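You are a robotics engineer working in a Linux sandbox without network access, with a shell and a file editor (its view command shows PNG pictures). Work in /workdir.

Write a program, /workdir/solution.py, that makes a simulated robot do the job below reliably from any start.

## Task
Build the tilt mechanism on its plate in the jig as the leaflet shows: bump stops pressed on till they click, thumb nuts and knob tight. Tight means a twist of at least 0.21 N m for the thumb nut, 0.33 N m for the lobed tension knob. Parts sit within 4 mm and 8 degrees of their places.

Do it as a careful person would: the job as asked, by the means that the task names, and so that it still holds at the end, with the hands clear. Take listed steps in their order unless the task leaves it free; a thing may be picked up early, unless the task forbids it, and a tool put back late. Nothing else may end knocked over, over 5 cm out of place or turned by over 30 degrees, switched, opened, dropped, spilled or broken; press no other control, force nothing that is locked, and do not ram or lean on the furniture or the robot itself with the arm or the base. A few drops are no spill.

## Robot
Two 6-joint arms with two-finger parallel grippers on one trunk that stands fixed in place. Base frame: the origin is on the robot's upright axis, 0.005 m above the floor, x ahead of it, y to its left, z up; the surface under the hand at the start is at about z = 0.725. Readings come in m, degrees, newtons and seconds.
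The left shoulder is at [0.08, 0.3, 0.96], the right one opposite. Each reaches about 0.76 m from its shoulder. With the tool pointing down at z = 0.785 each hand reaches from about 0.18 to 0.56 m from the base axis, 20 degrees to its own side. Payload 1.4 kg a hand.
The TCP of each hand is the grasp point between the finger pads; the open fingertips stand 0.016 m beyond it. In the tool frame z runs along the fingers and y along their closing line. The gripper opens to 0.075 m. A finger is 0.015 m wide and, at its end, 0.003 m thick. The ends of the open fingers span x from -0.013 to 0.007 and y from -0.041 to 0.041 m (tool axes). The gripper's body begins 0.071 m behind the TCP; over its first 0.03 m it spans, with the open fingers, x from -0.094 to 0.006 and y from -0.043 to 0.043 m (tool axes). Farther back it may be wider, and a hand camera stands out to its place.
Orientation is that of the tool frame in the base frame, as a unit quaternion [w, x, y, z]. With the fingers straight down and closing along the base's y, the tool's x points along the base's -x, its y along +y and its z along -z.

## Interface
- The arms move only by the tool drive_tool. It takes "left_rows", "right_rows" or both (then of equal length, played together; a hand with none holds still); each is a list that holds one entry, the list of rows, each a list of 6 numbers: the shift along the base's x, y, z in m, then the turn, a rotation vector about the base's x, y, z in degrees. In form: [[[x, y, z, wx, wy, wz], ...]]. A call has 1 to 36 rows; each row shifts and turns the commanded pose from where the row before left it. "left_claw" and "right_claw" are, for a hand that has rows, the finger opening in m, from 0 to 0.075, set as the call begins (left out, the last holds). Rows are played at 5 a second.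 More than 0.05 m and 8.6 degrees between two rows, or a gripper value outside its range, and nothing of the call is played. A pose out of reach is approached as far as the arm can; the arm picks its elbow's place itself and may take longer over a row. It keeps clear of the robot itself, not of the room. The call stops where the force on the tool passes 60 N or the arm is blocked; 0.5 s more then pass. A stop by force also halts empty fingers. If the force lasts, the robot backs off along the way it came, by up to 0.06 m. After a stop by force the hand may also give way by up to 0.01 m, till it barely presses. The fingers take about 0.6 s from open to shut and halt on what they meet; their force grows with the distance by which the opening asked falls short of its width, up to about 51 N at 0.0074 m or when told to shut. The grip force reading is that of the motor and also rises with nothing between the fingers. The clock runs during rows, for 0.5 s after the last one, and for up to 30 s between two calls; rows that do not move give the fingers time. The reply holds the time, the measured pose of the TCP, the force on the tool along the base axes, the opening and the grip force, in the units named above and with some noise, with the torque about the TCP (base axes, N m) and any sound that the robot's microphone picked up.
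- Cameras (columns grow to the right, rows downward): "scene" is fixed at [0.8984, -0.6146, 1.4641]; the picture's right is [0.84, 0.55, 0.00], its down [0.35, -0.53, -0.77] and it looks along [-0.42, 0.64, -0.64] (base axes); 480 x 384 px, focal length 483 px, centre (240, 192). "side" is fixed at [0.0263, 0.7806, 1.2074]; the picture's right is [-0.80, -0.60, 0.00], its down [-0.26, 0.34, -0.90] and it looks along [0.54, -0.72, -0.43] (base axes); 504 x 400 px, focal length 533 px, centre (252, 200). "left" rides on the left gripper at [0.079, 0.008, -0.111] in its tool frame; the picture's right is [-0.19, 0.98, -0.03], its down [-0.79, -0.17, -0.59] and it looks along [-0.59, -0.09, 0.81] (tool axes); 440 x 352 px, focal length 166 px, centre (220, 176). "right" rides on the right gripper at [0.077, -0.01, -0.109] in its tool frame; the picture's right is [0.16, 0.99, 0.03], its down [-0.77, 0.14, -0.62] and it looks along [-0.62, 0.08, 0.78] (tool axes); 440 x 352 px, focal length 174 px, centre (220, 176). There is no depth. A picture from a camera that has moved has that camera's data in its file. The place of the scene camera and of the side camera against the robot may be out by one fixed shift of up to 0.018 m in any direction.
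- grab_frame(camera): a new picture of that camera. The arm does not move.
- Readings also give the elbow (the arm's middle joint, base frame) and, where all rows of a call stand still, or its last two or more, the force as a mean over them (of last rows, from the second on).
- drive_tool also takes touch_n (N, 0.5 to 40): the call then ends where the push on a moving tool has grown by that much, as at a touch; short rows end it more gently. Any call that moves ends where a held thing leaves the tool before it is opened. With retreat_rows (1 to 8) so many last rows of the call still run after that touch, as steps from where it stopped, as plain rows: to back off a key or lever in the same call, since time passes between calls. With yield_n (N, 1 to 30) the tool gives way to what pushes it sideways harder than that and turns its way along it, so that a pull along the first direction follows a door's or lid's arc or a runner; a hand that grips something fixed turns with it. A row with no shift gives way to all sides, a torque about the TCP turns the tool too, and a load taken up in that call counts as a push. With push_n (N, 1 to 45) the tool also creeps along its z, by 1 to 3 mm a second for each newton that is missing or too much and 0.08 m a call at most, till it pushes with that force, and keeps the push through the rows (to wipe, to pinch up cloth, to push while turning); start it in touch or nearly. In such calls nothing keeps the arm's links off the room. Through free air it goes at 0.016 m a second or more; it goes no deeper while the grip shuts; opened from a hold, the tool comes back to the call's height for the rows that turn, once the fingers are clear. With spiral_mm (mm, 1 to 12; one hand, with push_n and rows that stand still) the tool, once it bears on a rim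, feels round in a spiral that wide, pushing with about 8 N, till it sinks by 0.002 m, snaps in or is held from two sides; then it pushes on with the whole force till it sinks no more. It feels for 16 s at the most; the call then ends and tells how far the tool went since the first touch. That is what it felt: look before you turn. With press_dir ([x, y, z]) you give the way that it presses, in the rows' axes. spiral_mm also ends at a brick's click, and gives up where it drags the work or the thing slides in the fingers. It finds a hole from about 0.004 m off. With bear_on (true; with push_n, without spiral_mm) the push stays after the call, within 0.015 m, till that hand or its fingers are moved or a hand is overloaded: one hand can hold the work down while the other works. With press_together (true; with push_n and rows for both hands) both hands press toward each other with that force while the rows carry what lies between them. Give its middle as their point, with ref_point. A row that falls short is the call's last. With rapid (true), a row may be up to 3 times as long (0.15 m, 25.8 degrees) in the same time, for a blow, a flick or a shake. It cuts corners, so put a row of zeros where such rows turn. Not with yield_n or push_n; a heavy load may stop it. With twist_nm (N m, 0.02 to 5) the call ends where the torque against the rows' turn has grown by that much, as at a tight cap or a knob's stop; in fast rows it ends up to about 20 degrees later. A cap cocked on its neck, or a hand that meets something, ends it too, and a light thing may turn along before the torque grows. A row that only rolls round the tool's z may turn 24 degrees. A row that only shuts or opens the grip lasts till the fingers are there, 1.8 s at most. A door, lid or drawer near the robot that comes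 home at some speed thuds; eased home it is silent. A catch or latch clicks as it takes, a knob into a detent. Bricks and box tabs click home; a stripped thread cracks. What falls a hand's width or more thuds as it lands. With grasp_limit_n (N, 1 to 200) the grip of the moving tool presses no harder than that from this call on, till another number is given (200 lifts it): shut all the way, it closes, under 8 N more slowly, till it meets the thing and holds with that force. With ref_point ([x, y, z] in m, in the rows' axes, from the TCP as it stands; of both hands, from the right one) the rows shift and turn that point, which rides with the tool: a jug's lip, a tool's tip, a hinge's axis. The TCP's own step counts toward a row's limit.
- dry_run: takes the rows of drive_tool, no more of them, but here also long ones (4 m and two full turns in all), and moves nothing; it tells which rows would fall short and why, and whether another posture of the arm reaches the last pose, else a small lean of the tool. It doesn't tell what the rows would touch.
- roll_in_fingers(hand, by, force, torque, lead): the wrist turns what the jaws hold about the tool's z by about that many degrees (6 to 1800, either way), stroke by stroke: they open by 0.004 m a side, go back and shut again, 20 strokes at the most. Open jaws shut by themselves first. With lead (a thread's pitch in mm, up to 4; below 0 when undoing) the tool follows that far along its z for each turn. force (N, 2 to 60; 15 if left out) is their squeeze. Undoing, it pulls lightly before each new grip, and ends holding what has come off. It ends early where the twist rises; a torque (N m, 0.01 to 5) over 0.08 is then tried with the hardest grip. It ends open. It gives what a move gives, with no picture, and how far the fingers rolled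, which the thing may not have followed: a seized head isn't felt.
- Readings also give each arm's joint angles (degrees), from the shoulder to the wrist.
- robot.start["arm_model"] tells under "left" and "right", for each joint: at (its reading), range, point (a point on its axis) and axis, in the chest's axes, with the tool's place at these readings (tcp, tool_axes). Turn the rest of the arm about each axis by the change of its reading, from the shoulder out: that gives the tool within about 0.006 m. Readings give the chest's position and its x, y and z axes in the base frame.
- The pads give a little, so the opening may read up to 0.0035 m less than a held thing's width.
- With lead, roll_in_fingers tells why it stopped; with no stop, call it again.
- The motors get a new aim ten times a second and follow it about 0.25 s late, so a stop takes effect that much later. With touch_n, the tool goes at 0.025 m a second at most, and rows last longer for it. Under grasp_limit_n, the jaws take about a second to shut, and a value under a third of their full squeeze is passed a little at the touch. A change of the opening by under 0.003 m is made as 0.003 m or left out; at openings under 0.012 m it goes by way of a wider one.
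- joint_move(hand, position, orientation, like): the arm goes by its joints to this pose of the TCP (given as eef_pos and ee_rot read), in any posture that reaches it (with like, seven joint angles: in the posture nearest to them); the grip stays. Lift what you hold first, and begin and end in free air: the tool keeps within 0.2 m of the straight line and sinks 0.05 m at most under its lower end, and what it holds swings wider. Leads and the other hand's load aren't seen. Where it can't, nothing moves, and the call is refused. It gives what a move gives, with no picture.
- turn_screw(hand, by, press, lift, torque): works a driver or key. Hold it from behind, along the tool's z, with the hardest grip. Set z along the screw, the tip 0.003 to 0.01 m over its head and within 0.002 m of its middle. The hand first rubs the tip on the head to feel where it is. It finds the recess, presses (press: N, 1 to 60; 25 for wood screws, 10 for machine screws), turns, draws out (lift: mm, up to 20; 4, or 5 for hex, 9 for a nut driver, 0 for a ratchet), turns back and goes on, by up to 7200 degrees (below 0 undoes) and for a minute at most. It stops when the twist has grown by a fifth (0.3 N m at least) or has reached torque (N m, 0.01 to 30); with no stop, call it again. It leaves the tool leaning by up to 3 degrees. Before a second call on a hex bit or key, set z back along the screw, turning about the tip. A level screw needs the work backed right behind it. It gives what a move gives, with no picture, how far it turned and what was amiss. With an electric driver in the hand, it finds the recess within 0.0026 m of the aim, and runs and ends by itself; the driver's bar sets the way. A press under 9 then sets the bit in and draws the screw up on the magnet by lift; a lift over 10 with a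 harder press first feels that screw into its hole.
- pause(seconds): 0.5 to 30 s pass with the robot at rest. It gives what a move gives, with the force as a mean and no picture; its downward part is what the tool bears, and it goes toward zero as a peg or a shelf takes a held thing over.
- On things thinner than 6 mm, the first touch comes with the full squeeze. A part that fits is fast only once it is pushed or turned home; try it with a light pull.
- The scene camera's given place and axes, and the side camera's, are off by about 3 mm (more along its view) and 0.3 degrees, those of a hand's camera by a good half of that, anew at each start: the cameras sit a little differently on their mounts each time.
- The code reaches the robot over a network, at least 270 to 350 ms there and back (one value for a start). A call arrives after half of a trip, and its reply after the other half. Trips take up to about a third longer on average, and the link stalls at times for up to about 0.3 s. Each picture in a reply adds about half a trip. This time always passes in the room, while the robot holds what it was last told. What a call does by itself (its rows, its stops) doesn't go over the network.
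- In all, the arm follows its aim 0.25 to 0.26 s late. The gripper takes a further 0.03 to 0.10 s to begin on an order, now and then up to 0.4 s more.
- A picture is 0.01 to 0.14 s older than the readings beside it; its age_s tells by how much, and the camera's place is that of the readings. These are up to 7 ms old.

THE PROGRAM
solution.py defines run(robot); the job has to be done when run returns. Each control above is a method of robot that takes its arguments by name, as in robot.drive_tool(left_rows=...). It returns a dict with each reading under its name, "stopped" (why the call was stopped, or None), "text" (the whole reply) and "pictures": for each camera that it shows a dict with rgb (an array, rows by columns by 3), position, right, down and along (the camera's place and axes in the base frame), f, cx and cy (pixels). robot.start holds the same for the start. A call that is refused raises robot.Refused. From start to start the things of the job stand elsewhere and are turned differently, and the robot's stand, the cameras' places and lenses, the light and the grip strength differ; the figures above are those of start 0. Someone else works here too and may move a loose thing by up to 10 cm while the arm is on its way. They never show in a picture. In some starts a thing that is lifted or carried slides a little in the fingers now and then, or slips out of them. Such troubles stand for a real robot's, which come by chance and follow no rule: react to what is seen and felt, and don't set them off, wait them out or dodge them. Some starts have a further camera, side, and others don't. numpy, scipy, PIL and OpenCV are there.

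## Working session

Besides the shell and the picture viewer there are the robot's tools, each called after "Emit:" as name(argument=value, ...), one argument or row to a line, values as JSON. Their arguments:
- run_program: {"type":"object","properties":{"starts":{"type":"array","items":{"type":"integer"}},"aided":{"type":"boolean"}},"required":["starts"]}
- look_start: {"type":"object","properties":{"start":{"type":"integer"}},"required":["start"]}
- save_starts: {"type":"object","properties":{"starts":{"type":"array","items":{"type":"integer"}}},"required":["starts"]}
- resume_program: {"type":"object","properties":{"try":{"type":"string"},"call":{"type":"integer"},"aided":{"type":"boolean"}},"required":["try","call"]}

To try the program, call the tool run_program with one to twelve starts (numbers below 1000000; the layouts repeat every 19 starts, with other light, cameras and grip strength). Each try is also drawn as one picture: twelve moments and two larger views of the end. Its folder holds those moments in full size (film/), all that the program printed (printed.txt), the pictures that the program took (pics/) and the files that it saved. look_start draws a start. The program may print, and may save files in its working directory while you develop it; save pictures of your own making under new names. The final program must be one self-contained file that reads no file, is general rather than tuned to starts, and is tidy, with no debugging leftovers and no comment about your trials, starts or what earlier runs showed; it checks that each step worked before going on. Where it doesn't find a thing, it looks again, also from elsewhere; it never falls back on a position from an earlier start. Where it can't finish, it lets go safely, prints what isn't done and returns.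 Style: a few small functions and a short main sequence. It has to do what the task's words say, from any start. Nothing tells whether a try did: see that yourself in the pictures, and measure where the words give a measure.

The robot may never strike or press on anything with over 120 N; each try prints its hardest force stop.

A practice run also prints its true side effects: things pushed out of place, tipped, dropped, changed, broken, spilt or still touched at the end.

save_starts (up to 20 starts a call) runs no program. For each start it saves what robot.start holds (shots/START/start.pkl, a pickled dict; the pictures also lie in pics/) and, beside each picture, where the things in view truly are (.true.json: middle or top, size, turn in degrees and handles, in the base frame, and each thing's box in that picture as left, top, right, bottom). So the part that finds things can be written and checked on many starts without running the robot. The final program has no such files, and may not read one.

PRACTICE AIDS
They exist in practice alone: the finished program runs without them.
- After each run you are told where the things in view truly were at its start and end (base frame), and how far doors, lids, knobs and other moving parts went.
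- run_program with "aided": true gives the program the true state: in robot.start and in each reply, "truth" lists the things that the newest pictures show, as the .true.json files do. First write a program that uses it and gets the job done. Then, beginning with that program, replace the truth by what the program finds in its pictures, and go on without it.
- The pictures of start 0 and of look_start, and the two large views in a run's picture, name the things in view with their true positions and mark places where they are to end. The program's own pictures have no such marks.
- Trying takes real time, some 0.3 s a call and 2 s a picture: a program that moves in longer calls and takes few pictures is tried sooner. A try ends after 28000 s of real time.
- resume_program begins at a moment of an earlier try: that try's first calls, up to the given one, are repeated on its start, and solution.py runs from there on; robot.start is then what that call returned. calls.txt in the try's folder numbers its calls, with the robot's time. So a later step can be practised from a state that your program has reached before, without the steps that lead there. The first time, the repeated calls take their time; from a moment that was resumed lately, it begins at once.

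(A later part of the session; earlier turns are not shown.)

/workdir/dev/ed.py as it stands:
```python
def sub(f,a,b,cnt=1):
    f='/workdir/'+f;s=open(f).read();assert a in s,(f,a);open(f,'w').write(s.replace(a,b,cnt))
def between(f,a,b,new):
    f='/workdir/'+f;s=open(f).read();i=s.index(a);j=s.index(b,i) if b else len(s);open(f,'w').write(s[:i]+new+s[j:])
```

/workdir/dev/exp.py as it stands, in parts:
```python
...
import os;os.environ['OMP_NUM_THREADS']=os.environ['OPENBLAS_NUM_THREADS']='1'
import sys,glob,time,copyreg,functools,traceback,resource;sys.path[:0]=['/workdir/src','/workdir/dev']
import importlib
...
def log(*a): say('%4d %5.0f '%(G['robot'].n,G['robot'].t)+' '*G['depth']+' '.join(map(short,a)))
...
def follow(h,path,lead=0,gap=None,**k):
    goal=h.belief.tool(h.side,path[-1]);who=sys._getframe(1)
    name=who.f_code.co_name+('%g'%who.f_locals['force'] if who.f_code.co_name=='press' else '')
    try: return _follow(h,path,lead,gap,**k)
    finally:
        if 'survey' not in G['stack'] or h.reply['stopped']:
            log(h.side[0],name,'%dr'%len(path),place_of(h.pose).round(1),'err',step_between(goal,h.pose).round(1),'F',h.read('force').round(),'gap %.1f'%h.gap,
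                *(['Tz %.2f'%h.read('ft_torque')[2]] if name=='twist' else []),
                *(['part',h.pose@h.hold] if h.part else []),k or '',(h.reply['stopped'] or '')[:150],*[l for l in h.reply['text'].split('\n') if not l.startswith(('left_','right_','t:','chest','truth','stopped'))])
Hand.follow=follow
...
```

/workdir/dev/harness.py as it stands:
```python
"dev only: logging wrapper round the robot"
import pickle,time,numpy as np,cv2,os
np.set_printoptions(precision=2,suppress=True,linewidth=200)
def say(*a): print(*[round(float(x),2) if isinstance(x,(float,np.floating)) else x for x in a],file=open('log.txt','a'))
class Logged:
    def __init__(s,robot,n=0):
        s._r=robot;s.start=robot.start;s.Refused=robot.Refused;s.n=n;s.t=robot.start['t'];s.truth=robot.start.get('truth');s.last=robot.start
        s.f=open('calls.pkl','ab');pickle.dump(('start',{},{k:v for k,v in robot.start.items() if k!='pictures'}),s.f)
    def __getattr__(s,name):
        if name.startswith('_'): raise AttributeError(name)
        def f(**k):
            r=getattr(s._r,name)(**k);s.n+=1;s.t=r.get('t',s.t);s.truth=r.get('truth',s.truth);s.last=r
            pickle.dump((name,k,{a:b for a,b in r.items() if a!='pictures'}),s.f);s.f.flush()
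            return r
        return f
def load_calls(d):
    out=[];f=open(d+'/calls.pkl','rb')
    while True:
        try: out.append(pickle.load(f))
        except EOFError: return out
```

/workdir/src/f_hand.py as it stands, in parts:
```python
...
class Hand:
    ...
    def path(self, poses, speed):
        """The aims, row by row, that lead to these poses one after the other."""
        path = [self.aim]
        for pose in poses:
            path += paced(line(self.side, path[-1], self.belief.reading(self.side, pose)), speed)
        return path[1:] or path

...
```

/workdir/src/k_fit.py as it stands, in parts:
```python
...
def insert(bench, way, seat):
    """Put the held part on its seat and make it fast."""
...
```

```bash
cd /workdir && sed -i -E 's/(left|right) joints allow a turn about the tool.s z of: \[[^]]*\]//; s/stops so far.*$//' runs/013_*/log.txt && python3 - <<'E'
import sys;sys.path.insert(0,'/workdir/dev')
from ed import *
sub('dev/exp.py',"('left_','right_','t:',","('left','right','stops so','t:',")
E
grep -B3 -A1 "passed its limit" runs/013_start10/log.txt | sed -E 's/ +/ /g' | cut -c1-200
cat > dev/tw <<'E'
#!/usr/bin/env python3
import sys,re
for d in sys.argv[1:]:
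    on=False
    for l in open(f'/workdir/runs/{d}/log.txt'):
        w=l.replace('[',' ').replace(']',' ').split()
        if '> start_thread' in l: print('\n',d,w[0],' '.join(w[4:10]),end=': ');on=1
        if not on: continue
        if '> tighten' in l: on=2;print('\n    T',end=' ')
        if on==1 and 'part' in w and w[3][:4] in('land','twis','pres'): i=w.index('part');print(w[3][0],','.join(w[i+1:i+4]),end='; ')
        if on==2 and w[3]=='twist' and w[2]!='<': z=w[7];op=float(w[w.index('gap')+1])
        if on==2 and w[2:4]==['<','twist']: print('|z%s'%z if float(w[4])<.1 and op>27 and op<38 or op>50 else '%d'%(100*float(w[4])),end=' ')
        if '< fit' in l: print('=>',l[l.index('s0'):].strip());on=0
E
chmod +x dev/tw; dev/tw 013_start{3,21,25,27}
```

```text
 291 608 l glide 39r [-97.4 264.5 34.4] err [-6.1 46.2 -3.1 -9.1 3.6 59.9] F [-1. 0. 1.] gap 11.2 part [-91.5 266.9 23.7] t86.2 
 292 608 look 164 [-0.13 -0.02 -0.51 -0.01 0.11 0.02]
 292 608 < feel_hold (0.32 0.41 [-0.11 0.12 -0.83 0.01 -0.81 -0.02])
 293 610 l glide 7r [-99.4 266.8 22.9] err [-8.3 48.3 -2.7 -9. 4.6 59.8] F [ 1. -1. -1.] gap 11.2 part [-93.7 269. 13. ] t85.3 stopped in row 3 (left hand): the force on the tool passed its limit at 6
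 294 614 l glide 17r [-95.6 266.5 22.9] err [-4.5 48.1 -2.7 -9.7 4.2 60.2] F [-5. -0. 6.] gap 11.2 part [-89.8 268.7 13.1] t85.6 

 013_start3 536 left Seat(thumb nut 28. 88. 38.: l 27.5,87.8,44.9; p 28.5,87.9,45.2; t 27.7,87.7,44.1; l 27.7,87.8,44.2; l 27.5,88.6,45.2; 
    T |z55.3 13 12 12 14 -1 6 |z54.9 17 31 30 39 => s0.64 [ 0.07 -0.69  3.59 -0.37 -1.18 -2.38])

 013_start3 583 left Seat(thumb nut -28. 88. 38.: l -28.3,86.9,44.7; p -27.3,88.3,45.1; t -27.1,89.2,44.2; l -27.7,88.3,44.3; l -28.1,90.2,44.8; 
    T |z55.3 10 17 13 8 8 10 |z56.7 15 16 12 15 10 6 |z56.2 19 21 17 7 0 3 |z56. 13 21 13 17 8 13 |z55.9 19 14 13 16 8 7 |z55.3 25 22 18 12 6 10 |z55.2 25 25 46 => s0.57 [ 0.23 -0.08  0.73 -0.06 -1.2   2.52])

 013_start3 681 right Seat(thumb nut 28. -80. 38.: l 28.5,-80.,44.2; p 27.9,-80.7,44.2; t 27.9,-80.7,44.2; 
 013_start21 418 left Seat(thumb nut 28. 88. 38.: l 30.2,85.7,46.4; p 30.8,84.5,46.7; t 28.6,87.3,43.5; l 28.7,87.2,43.8; l 28.3,88.6,44.9; 
    T |z56.8 5 15 15 6 9 4 |z55.6 1 13 9 11 13 9 |z55.6 7 6 7 6 5 6 |z55.2 0 4 8 9 3 8 |z55.9 16 8 8 6 7 -4 |z55.7 2 3 6 3 -7 -1 |z55.8 0 2 4 3 -5 2 |z55.4 0 0 -3 -2 -5 2 |z55.5 -1 -4 4 -3 -8 0 |z55.9 1 62 => s0.54 [ 0.88 -0.55 -0.32 -1.1  -1.96 -3.96])

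 013_start21 543 right Seat(thumb nut -28. 88. 38.: l -25.4,90.6,47.3; p -25.1,90.3,47.3; t -29.2,88.2,47.1; l -27.7,89.7,47.8; l -27.9,87.6,55.6; t -29.2,87.8,53.9; l -25.,90.3,47.5; p -24.3,90.1,47.2; t -27.6,87.3,43.8; l -28.2,88.2,44.1; l -28.3,86.6,44.4; 
    T |z57. 6 12 11 4 2 12 |z54.5 9 17 16 15 1 11 |z54.9 13 20 12 16 9 5 |z55.4 27 19 18 17 1 11 |z54.6 16 16 16 19 14 12 |z55.4 13 15 21 23 16 20 10 15 24 20 15 Traceback (most recent call last):
  File "/workdir/dev/tw", line 11, in <module>
    if on==2 and w[3]=='twist' and w[2]!='<': z=w[7];op=float(w[w.index('gap')+1])
                 ~^^^
IndexError: list index out of range
```

```bash
cd /workdir && wc -l src/*.py dev/*.py
```

```text
   167 src/a_geometry.py
   100 src/b_belief.py
   172 src/c_view.py
    97 src/d_shape.py
   164 src/e_parts.py
   188 src/f_hand.py
   185 src/g_plan.py
   134 src/h_find.py
    96 src/i_bench.py
   116 src/j_work.py
   131 src/k_fit.py
    82 src/l_job.py
    93 dev/ba.py
    49 dev/data.py
    48 dev/dry.py
     4 dev/ed.py
    89 dev/exp.py
    20 dev/harness.py
    37 dev/inst.py
    38 dev/kin.py
    36 dev/main_011.py
    37 dev/main_012.py
    14 dev/main_013.py
    22 dev/replay.py
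    33 dev/rig0.py
    28 dev/util.py
  2180 total
```

```bash
cd /workdir && cat src/a_geometry.py src/b_belief.py src/c_view.py
```

```text
"""Build the tilt mechanism in its jig with two arms and their hand cameras.

Lengths are in mm and angles in degrees. A pose is a 4 x 4 matrix in the base frame.
"""
from collections import namedtuple
from copy import copy

import cv2
import numpy as np
from scipy.ndimage import gaussian_filter1d
from scipy.spatial.transform import Rotation

inv, norm = np.linalg.inv, np.linalg.norm
X, Y, Z = np.eye(3)


class Failed(Exception):
    """A step did not work."""


# ---------------------------------------------------------------- poses

def shift(vector):
    vector = np.asarray(vector, float)
    pose = np.tile(np.eye(4), vector.shape[:-1] + (1, 1))
    pose[..., :3, 3] = vector
    return pose


def turn(axis, angle=1.0):
    vector = np.asarray(angle, float)[..., None] * axis
    pose = shift(0 * vector)
    matrix = Rotation.from_rotvec(vector.reshape(-1, 3), degrees=True).as_matrix()
    pose[..., :3, :3] = matrix.reshape(vector.shape + (3,))
    return pose


def place_of(pose):
    return pose[..., :3, 3]


def turn_of(pose):
    return Rotation.from_matrix(pose[..., :3, :3]).as_rotvec(degrees=True)


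def tilt_of(pose):
    return np.degrees(np.arccos(np.clip(pose[..., 2, 2], -1, 1)))


def raised(pose, height):
    return shift(np.asarray(height, float)[..., None] * Z) @ pose


def scaled(pose, factor):
    """The same pose in another unit of length."""
    return shift((factor - 1) * place_of(pose)) @ pose


def carry(pose, points):
    """Points given in a pose's own frame, as seen from outside it."""
    points = np.asarray(points, float)
    if pose.ndim == 2:
        return points @ pose[:3, :3].T + pose[:3, 3]
    return points @ np.swapaxes(pose[..., :3, :3], -1, -2) + pose[..., None, :3, 3]


def nudge(step):
    """The pose of a shift and a rotation vector, given as six numbers."""
    return shift(step[:3]) @ turn(np.asarray(step[3:], float))


def step_between(start, end):
    """The shift and the rotation vector, in base axes, from one pose to another."""
    return np.concatenate([place_of(end) - place_of(start), turn_of(end @ inv(start))], -1)


def stepped(pose, step):
    """The pose after such a step."""
    return shift(place_of(pose)) @ nudge(step) @ shift(-place_of(pose)) @ pose


def unit(vector):
    return vector / (norm(vector, axis=-1, keepdims=True) + 1e-12)


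def heading_of(vector):
    return np.degrees(np.arctan2(vector[..., 1], vector[..., 0]))


def tool_pose(place, heading, lean):
    """Fingers down, swung forward by lean; their closing line lies level, across the heading."""
    return shift(place) @ turn(Z, heading) @ turn(Y, 180 - np.asarray(lean))


# ---------------------------------------------------------------- the arm

SHOULDER = {"left": np.array([60., 300, 960]), "right": np.array([60., -300, 960])}
JOINT_AXES = np.array([Z, Y, Y, Y, X, Z])
LINKS = np.array([[20., 0, 0], [0, 0, 264], [-60, 0, 245], [0, 0, 74], [0, 0, 0], [44, 0, 167]])
JOINT_LOW, JOINT_HIGH = np.array([[-120, -88, 22, -88, -88, -118], [120, 118, 175, 88, 88, 118]])
GIVE = np.array([0.72, 0.72, 0.72, 5.3, 5.3, 5.3])  # how far each joint yields to one N m
STICTION = np.array([0.3, 0.6, 0.45, 0.38, 0.38, 0.38])  # how far the aim must lead a joint to break it loose


def link_poses(side, angles, base=np.eye(4), stretch=np.zeros(6)):
    """The pose at the end of each link; the last one is the tool's."""
    poses = [shift(SHOULDER[side]) @ base]
    for link in turn(JOINT_AXES, angles) @ shift(LINKS + stretch[:, None] * Z):
        poses.append(poses[-1] @ link)
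    return np.array(poses[1:])


def joint_angles(side, pose):
    """Inverse kinematics of one or many poses; out of reach, the elbow comes out straight."""
    wrist = place_of(pose @ shift(-LINKS[5])) - SHOULDER[side]
    swing = heading_of(wrist)
    axes = (turn(Z, -swing) @ pose)[..., :3, :3]
    pitch = (np.arctan2(axes[..., 0, 2], axes[..., 2, 2]) + 0.5) % (2 * np.pi) - 0.5
    bend = -np.arcsin(np.clip(axes[..., 1, 2], -1, 1))
    roll = np.arctan2(axes[..., 1, 0], axes[..., 1, 1])
    out = norm(wrist[..., :2], axis=-1) - LINKS[0, 0] - LINKS[3, 2] * np.sin(pitch)
    up = wrist[..., 2] - LINKS[3, 2] * np.cos(pitch)
    upper, fore = norm(LINKS[1]), norm(LINKS[2])
    elbow = np.arccos(np.clip((out ** 2 + up ** 2 - upper ** 2 - fore ** 2) / (2 * upper * fore), -1, 1))
    lift = np.arctan2(out, up) - np.arctan2(fore * np.sin(elbow), upper + fore * np.cos(elbow))
    elbow = elbow + np.arctan2(-LINKS[2, 0], LINKS[2, 2])
    return np.degrees(np.stack([np.radians(swing), lift, elbow, pitch - lift - elbow, bend, roll], -1))


def gravity_torques(side, angles):
    """Rough load on each joint in N m, which is what makes the arm sag."""
    poses = link_poses(side, angles)
    ends = place_of(poses)
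    centres = np.array([(ends[0] + ends[1]) / 2, (ends[1] + ends[2]) / 2, ends[3], ends[3] + 70 * poses[5, :3, 2]])
    weights, borne_by = np.array([12, 12, 5, 8]), np.array([1, 2, 3, 5])
    torques = np.zeros(6)
    for joint in range(1, 6):
        moment = (weights * (borne_by >= joint)) @ (centres - ends[joint - 1]) / 1000
        torques[joint] = np.cross(Z, moment) @ poses[joint - 1, :3, :3] @ JOINT_AXES[joint]
    return torques


def pressing(side, angles):
    """How far the aim must lead each joint for the tool to press straight down with one newton."""
    poses = link_poses(side, angles)
    arms = place_of(poses[-1]) - np.r_[[SHOULDER[side]], place_of(poses[:-1])]
    return GIVE * np.einsum("nij,nj,ni->n", poses[:, :3, :3], JOINT_AXES, np.cross(Z, arms)) / 1000


def line(side, start, goal):
    """Poses at short steps from one to another: the joints turn evenly, but the climb is steady and a short way straight."""
    first, last = joint_angles(side, np.array([start, goal]))
    shares = np.linspace(0, 1, int(max(norm(place_of(goal - start)) / 10, np.abs(last - first).max() / 5)) + 2)
    poses = np.array([link_poses(side, first + t * (last - first))[-1] for t in shares])
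    straight = slice(0 if norm(place_of(goal - start)[:2]) < 60 else 2, 3)
    poses[:, straight, 3] = (place_of(start) + shares[:, None] * place_of(goal - start))[:, straight]
    return poses


def paced(poses, speed):
    """Poses along a line, one for each fifth of a second, easing in and out."""
    steps = step_between(poses[:-1], poses[1:])
    times = np.r_[0, np.cumsum(np.maximum(5 * norm(steps[:, :3], axis=1) / speed, norm(steps[:, 3:], axis=1) / 7.5) + 1e-6)]
    count = int(times[-1]) + 1
    shares = np.cumsum(np.convolve(np.ones(count), np.ones(min(count, 3))))
    stages = np.interp(shares / shares[-1] * times[-1], times, np.arange(len(times))) - 1e-9
    return [stepped(poses[int(stage)], stage % 1 * steps[int(stage)]) for stage in stages]
from a_geometry import *
# ---------------------------------------------------------------- what the robot believes

class Belief:
    """Kalman filter over the jig's pose and size and over the errors of both arms' readings.

    The work is described in the jig's frame: origin under the plate's middle on the board's top,
    lengths as designed. The state is the jig's x, y, z, heading and size, then ARM_DOUBT for each arm.
    """
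    ARM_DOUBT = np.array([
        [3, 3, 3, 0.3, 0.9, 0.3],  # the shoulder's pose
        [1.5, 1.5, 1.5, 2.5, 2.5, 2.5],  # joint offsets
        [0, 0.1, 0.06, 0.4, 0.4, 0],  # sag for each N m
        [0, 2.5, 2.5, 1, 0, 1],  # link lengths
        [1.5, 1.5, 2.2, 0.17, 0.17, 0.17],  # the camera's seat
        [0.12, 0.1, 0.1, 0.08, 0.1, 0.1]])  # play
    ARM = {"left": 5, "right": 41}

    def __init__(self):
        self.mean = np.r_[520, 0, 740, 0, 0.95, np.zeros(72)]
        self.cover = np.diag(np.r_[20, 20, 10, 4, 0.03, self.ARM_DOUBT.ravel(), self.ARM_DOUBT.ravel()] ** 2)

    @property
    def size(self):
        return self.mean[4]

    def to_base(self, pose):
        return shift(self.mean[:3]) @ turn(Z, self.mean[3]) @ scaled(pose, self.size)

    def to_jig(self, pose):
        return scaled(turn(Z, -self.mean[3]) @ shift(-self.mean[:3]) @ pose, 1 / self.size)

    def errors(self, side):
        return self.mean[self.ARM[side]:][:36].reshape(6, 6)

    def tool(self, side, reading):
        """Where in the jig's frame a tool is that reads this pose."""
        base, offset, sag, stretch, _, play = self.errors(side)
        angles = joint_angles(side, reading)
        bent = link_poses(side, angles + offset + sag * gravity_torques(side, angles) + play, nudge(base), stretch)
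        return self.to_jig(bent[-1] @ inv(link_poses(side, angles)[-1]) @ reading)

    def reading(self, side, pose):
        """What the tool reads when it is at this pose in the jig's frame."""
        reading = wanted = self.to_base(pose)
        for _ in range(4):
            reading = reading @ inv(self.to_base(self.tool(side, reading))) @ wanted
        return reading

    def seat(self, side, mount):
        """The camera's pose on its tool."""
        return scaled(mount @ nudge(self.errors(side)[4]), 1 / self.size)

    def expect(self, side, reading, mount):
        """The camera's pose in the jig's frame, and how it changes with the state."""
        pose, slope = self.tool(side, reading) @ self.seat(side, mount), np.zeros((6, len(self.mean)))
        for i in np.r_[0:5, self.ARM[side] + np.flatnonzero(self.ARM_DOUBT)]:
            self.mean[i] += 1e-4
            slope[:, i] = step_between(pose, self.tool(side, reading) @ self.seat(side, mount)) / 1e-4
            self.mean[i] -= 1e-4
        return pose, slope

    def gain(self, slope, weight):
        return self.cover @ slope.T @ inv(np.eye(len(slope)) + weight @ slope @ self.cover @ slope.T) @ weight

    def narrow(self, gain, slope):
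        self.cover = self.cover - gain @ slope @ self.cover
        self.cover = (self.cover + self.cover.T) / 2

    def learn(self, side, reading, mount, seen, weight):
        """Take in a camera pose found in a picture; weight is the picture's information on it."""
        prior = self.mean.copy()
        for _ in range(4):
            pose, slope = self.expect(side, reading, mount)
            miss, gain = step_between(pose, seen), self.gain(slope, weight)
            self.mean = prior + gain @ (miss + slope @ (self.mean - prior))
            if norm(miss) < 4:
                break
        self.narrow(gain, slope)

    def learn_seat(self, side, mount, miss, weight):
        """Take in how far from their place the fingers show in the hand's own picture."""
        slope = np.zeros((3, len(self.mean)))
        slope[:, self.ARM[side] + 24:][:, :3] = -mount[:3, :3]
        gain = self.gain(slope, weight)
        self.mean = self.mean + gain @ miss
        self.narrow(gain, slope)

    def moved(self, side, change):
        """The play of each joint is forgotten as far as the arm has moved."""
        play = np.arange(30, 36) + self.ARM[side]
        keep = np.ones(len(self.mean))
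        keep[play] = np.exp(-0.1 - (np.abs(change) + np.abs(change).mean()) / 10)
        self.mean = self.mean * keep
        self.cover = self.cover * np.outer(keep, keep)
        self.cover[play, play] += (1 - keep[play] ** 2) * self.ARM_DOUBT[5] ** 2

    def doubt_jig(self, amount):
        """The jig lies loose on the table and may have slid by about this much."""
        self.cover[[0, 1, 3], [0, 1, 3]] += (amount * np.array([1, 1, 0.25])) ** 2
from b_belief import *
# ---------------------------------------------------------------- pictures and the jig in them

PLATE_TOP, TABLE = 4, -12
BOARD = np.array([(180., -400), (180, 400), (-120, 400), (-120, -400)])
PLATE = np.array([(85., -120), (85, -92), (56, -60), (56, 20), (85, 46.3), (85, 120)])
PLATE = np.r_[PLATE, PLATE[::-1] * [-1, 1]]
PLATE_EDGES = {1: (.08, .92), 2: (.04, .96), 3: (.08, .92), 4: (.04, .36), 5: (.06, .18), 11: (.06, .18)}


def camera_pose(picture):
    pose = shift(1000 * np.array(picture["position"]))
    axes = np.array([picture["right"], picture["down"], picture["along"]]).T
    pose[:3, :3] = Rotation.from_matrix(axes).as_matrix()
    return pose


class View:
    """A picture with its camera's pose in the jig's frame; free marks what the hand doesn't hide."""

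    def __init__(self, picture, pose):
        self.pixels = np.array(picture["rgb"], np.uint8)
        self.focal, self.centre = picture["f"], np.array([picture["cx"], picture["cy"]]) - 0.5
        self.pose = pose
        self.free = np.pad(np.ones(np.subtract(self.pixels.shape[:2], 4), np.uint8), 2)

    @property
    def rgb(self):
        return np.float32(self.pixels)

    def depth(self, points):
        return (points - place_of(self.pose)) @ self.pose[:3, 2]

    def project(self, points):
        local = (points - place_of(self.pose)) @ self.pose[:3, :3]
        return self.focal * local[..., :2] / np.maximum(local[..., 2:], 1) + self.centre

    def without(self, solids):
        """The same view, but blind where these solids are."""
        view = copy(self)
        view.free = self.free.copy()
        for corners in (solid.reshape(-1, 3) for solid in solids if self.depth(solid).max() > 10):
            hull = cv2.convexHull(self.project(corners).clip(-4000, 4000).round().astype(np.int32))
            cv2.fillConvexPoly(view.free, hull, 0)
            cv2.polylines(view.free, [hull], True, 0, 3)
        return view

    def shows(self, pixels):
        return sample(self.free, pixels, cv2.INTER_NEAREST) > 0

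    def across(self, points, outward, along):
        """The unit normals in the picture of edges that run through these points."""
        pixels = self.project(points)
        normals = unit(self.project(points + along) - pixels)[..., ::-1] * [1, -1]
        return normals * np.sign(np.sum((self.project(points + outward) - pixels) * normals, -1))[..., None]

    def slopes(self, points, normals):
        """How many pixels each edge moves along its normal for a mm that its point moves."""
        local = (points - place_of(self.pose)) @ self.pose[:3, :3]
        back = -np.sum(normals * local[:, :2], 1) / local[:, 2]
        return (np.c_[normals, back] * self.focal / local[:, 2:]) @ self.pose[:3, :3].T


def sample(image, pixels, method=cv2.INTER_LINEAR):
    """The image's values at an array of pixel places."""
    flat = np.asarray(pixels, np.float32).reshape(-1, 2).clip(-4000, 4000)
    grid = np.resize(flat, (len(flat) // 256 + 1, 256, 2))
    values = cv2.remap(image, grid, None, method, borderMode=cv2.BORDER_REPLICATE)
    return values.reshape((-1,) + image.shape[2:])[:len(flat)].reshape(pixels.shape[:-1] + image.shape[2:])


def woodness(rgb):
    red, blue = rgb[..., 0], rgb[..., 2]
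    return np.clip(5 * (red - blue) / (red + blue + 40), 0, 1)


def edge_profiles(image, pixels, normals, reach):
    """Offsets along the normals, and the height of the image's step at each of them."""
    pitch, blur = (0.5, 0.8) if reach < 6 else (1.0, 2.5)
    offsets = np.arange(-reach - 3 * blur, reach + 3 * blur + 0.01, pitch)
    line = pixels[:, None] + normals[:, None] * offsets[:, None]
    aside = (normals[:, ::-1] * [1, -1])[:, None]
    values = sum(sample(image, line + k * aside, cv2.INTER_CUBIC) for k in (-1, 0, 1)) / 3
    return offsets, gaussian_filter1d(values, blur / pitch, axis=1, order=1) * 2.5 * blur / pitch


def strongest(offsets, steps, reach):
    """The offset and height of each profile's best step; the height is 0 where it has no peak."""
    best = np.where(np.abs(offsets) <= reach, steps * (1 - 0.3 * (offsets / reach) ** 2), -np.inf).argmax(1)
    before, peak, after = (steps[np.arange(len(best)), best + k] for k in (-1, 0, 1))
    between = np.clip(0.5 * (before - after) / np.minimum(before - 2 * peak + after, -1e-9), -1, 1)
    return offsets[best] + between * (offsets[1] - offsets[0]), peak * (peak >= np.maximum(before, after))


def jig_outline():
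    """Points on the plate's and the board's outline: place, direction, and the height of the edge's foot."""
    pieces = [(BOARD[i], BOARD[(i + 1) % 4], (.01, .99), 0, -10.6, 8) for i in range(4)]
    for i, span in PLATE_EDGES.items():
        a, b = PLATE[i], PLATE[(i + 1) % 12]
        pieces += [(a, b, span, PLATE_TOP, 0, 3), (b * [-1, 1], a * [-1, 1], 1 - np.array(span), PLATE_TOP, 0, 3)]
    rows = [[*(a + t * (b - a)), top, *unit(b - a), 0, foot] for a, b, span, top, foot, gap in pieces
            for t in np.linspace(*span, int(norm(b - a) * abs(span[1] - span[0]) / gap) + 1)]
    return np.split(np.array(rows), [3, 6], axis=1)


JIG_OUTLINE = jig_outline()


def jig_edges(view, reach):
    """The outline's points that show as edges: the points, the pixels found and their normals."""
    points, along, foot = JIG_OUTLINE
    outward, on_plate = np.cross(along, Z), points[:, 2] > 0
    facing = np.sum((place_of(view.pose) - points) * outward, 1) > 0
    points = np.where(facing[:, None], np.c_[points[:, :2], foot], points)
    pixels, normals = view.project(points), view.across(points, outward, along)
    keep = view.shows(pixels) & (view.depth(points) > 30)
    points, pixels, normals, on_plate = points[keep], pixels[keep], normals[keep], on_plate[keep]
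    if len(points) < 10:
        return points, pixels, normals
    red, _, blue = cv2.split(view.rgb)
    layers = np.dstack([red / 100, (blue - red) / 50]) if reach < 6 else woodness(view.rgb)[..., None] * np.float32([1, -1])
    offsets, steps = edge_profiles(layers, pixels, normals, reach)
    offsets, heights = strongest(offsets, np.where(on_plate[:, None], steps[..., 0], steps[..., 1]), reach)
    good = heights > 0.25
    return points[good], (pixels + normals * (offsets + 0.18)[:, None])[good], normals[good]


def track_jig(view, cover):
    """Move the view's pose till the jig's outline lies on its edges.

    Returns the picture's information on that pose and how many points agree.
    """
    expected, weight, agree = view.pose, np.zeros((6, 6)), 0
    doubt = np.sqrt(np.trace(cover[:3, :3]) + 9 * np.trace(cover[3:, 3:]))
    for reach in [r for r in (40, 30, 20, 12, 8) if r < 4 * doubt] + [5, 3, 2.5]:
        points, found, normals = jig_edges(view, reach)
        if len(points) < 10:
            return np.zeros((6, 6)), 0
        spread = max(reach / 6, 0.4)
        for _ in range(4):
            miss = np.sum((view.project(points) - found) * normals, 1)
            slopes = view.slopes(points, normals)
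            slopes = np.c_[-slopes, np.radians(np.cross(slopes, points - place_of(view.pose)))]
            trust = 0.5 / (spread ** 2 + miss ** 2)
            weight = slopes.T @ (slopes * trust[:, None])
            pull = slopes.T @ (trust * miss) + inv(cover) @ step_between(expected, view.pose)
            view.pose = stepped(view.pose, -np.linalg.solve(weight + inv(cover), pull))
        agree = np.sum(np.abs(miss) < 0.7)
    return weight, agree


def plan_points(xs, ys, height):
    """A level grid of points: rows run along x, columns along y."""
    return np.stack(np.broadcast_arrays(xs[:, None], ys[None, :], float(height)), -1)


def search_jig(view, reach):
    """Where the jig's pattern of wood fits best, as a pose in the frame that the view now has."""
    xs, ys = np.arange(-200 - reach, 261 + reach, 4.), np.arange(-480 - reach, 481 + reach, 4.)
    points = plan_points(xs, ys, 0)
    pixels = view.project(points)
    wood = (sample(woodness(view.rgb), pixels) - 0.4) * (view.shows(pixels) & (view.depth(points) > 30))
    fits = []
    for heading in np.arange(-24, 25, 2.):
        pattern = np.full((116, 241), -0.5, np.float32)
        for outline, value in ((BOARD, 1), (PLATE, -3)):
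            corners = (outline @ turn(Z, heading)[:2, :2].T + [200, 480]) / 4
            cv2.fillPoly(pattern, [corners[:, ::-1].round().astype(np.int32)], value)
        _, score, _, (column, row) = cv2.minMaxLoc(cv2.matchTemplate(np.float32(wood), pattern, cv2.TM_CCORR))
        fits.append((score, 4 * row - reach, 4 * column - reach, heading))
    _, x, y, heading = max(fits)
    return shift([x, y, 0]) @ turn(Z, heading)
```

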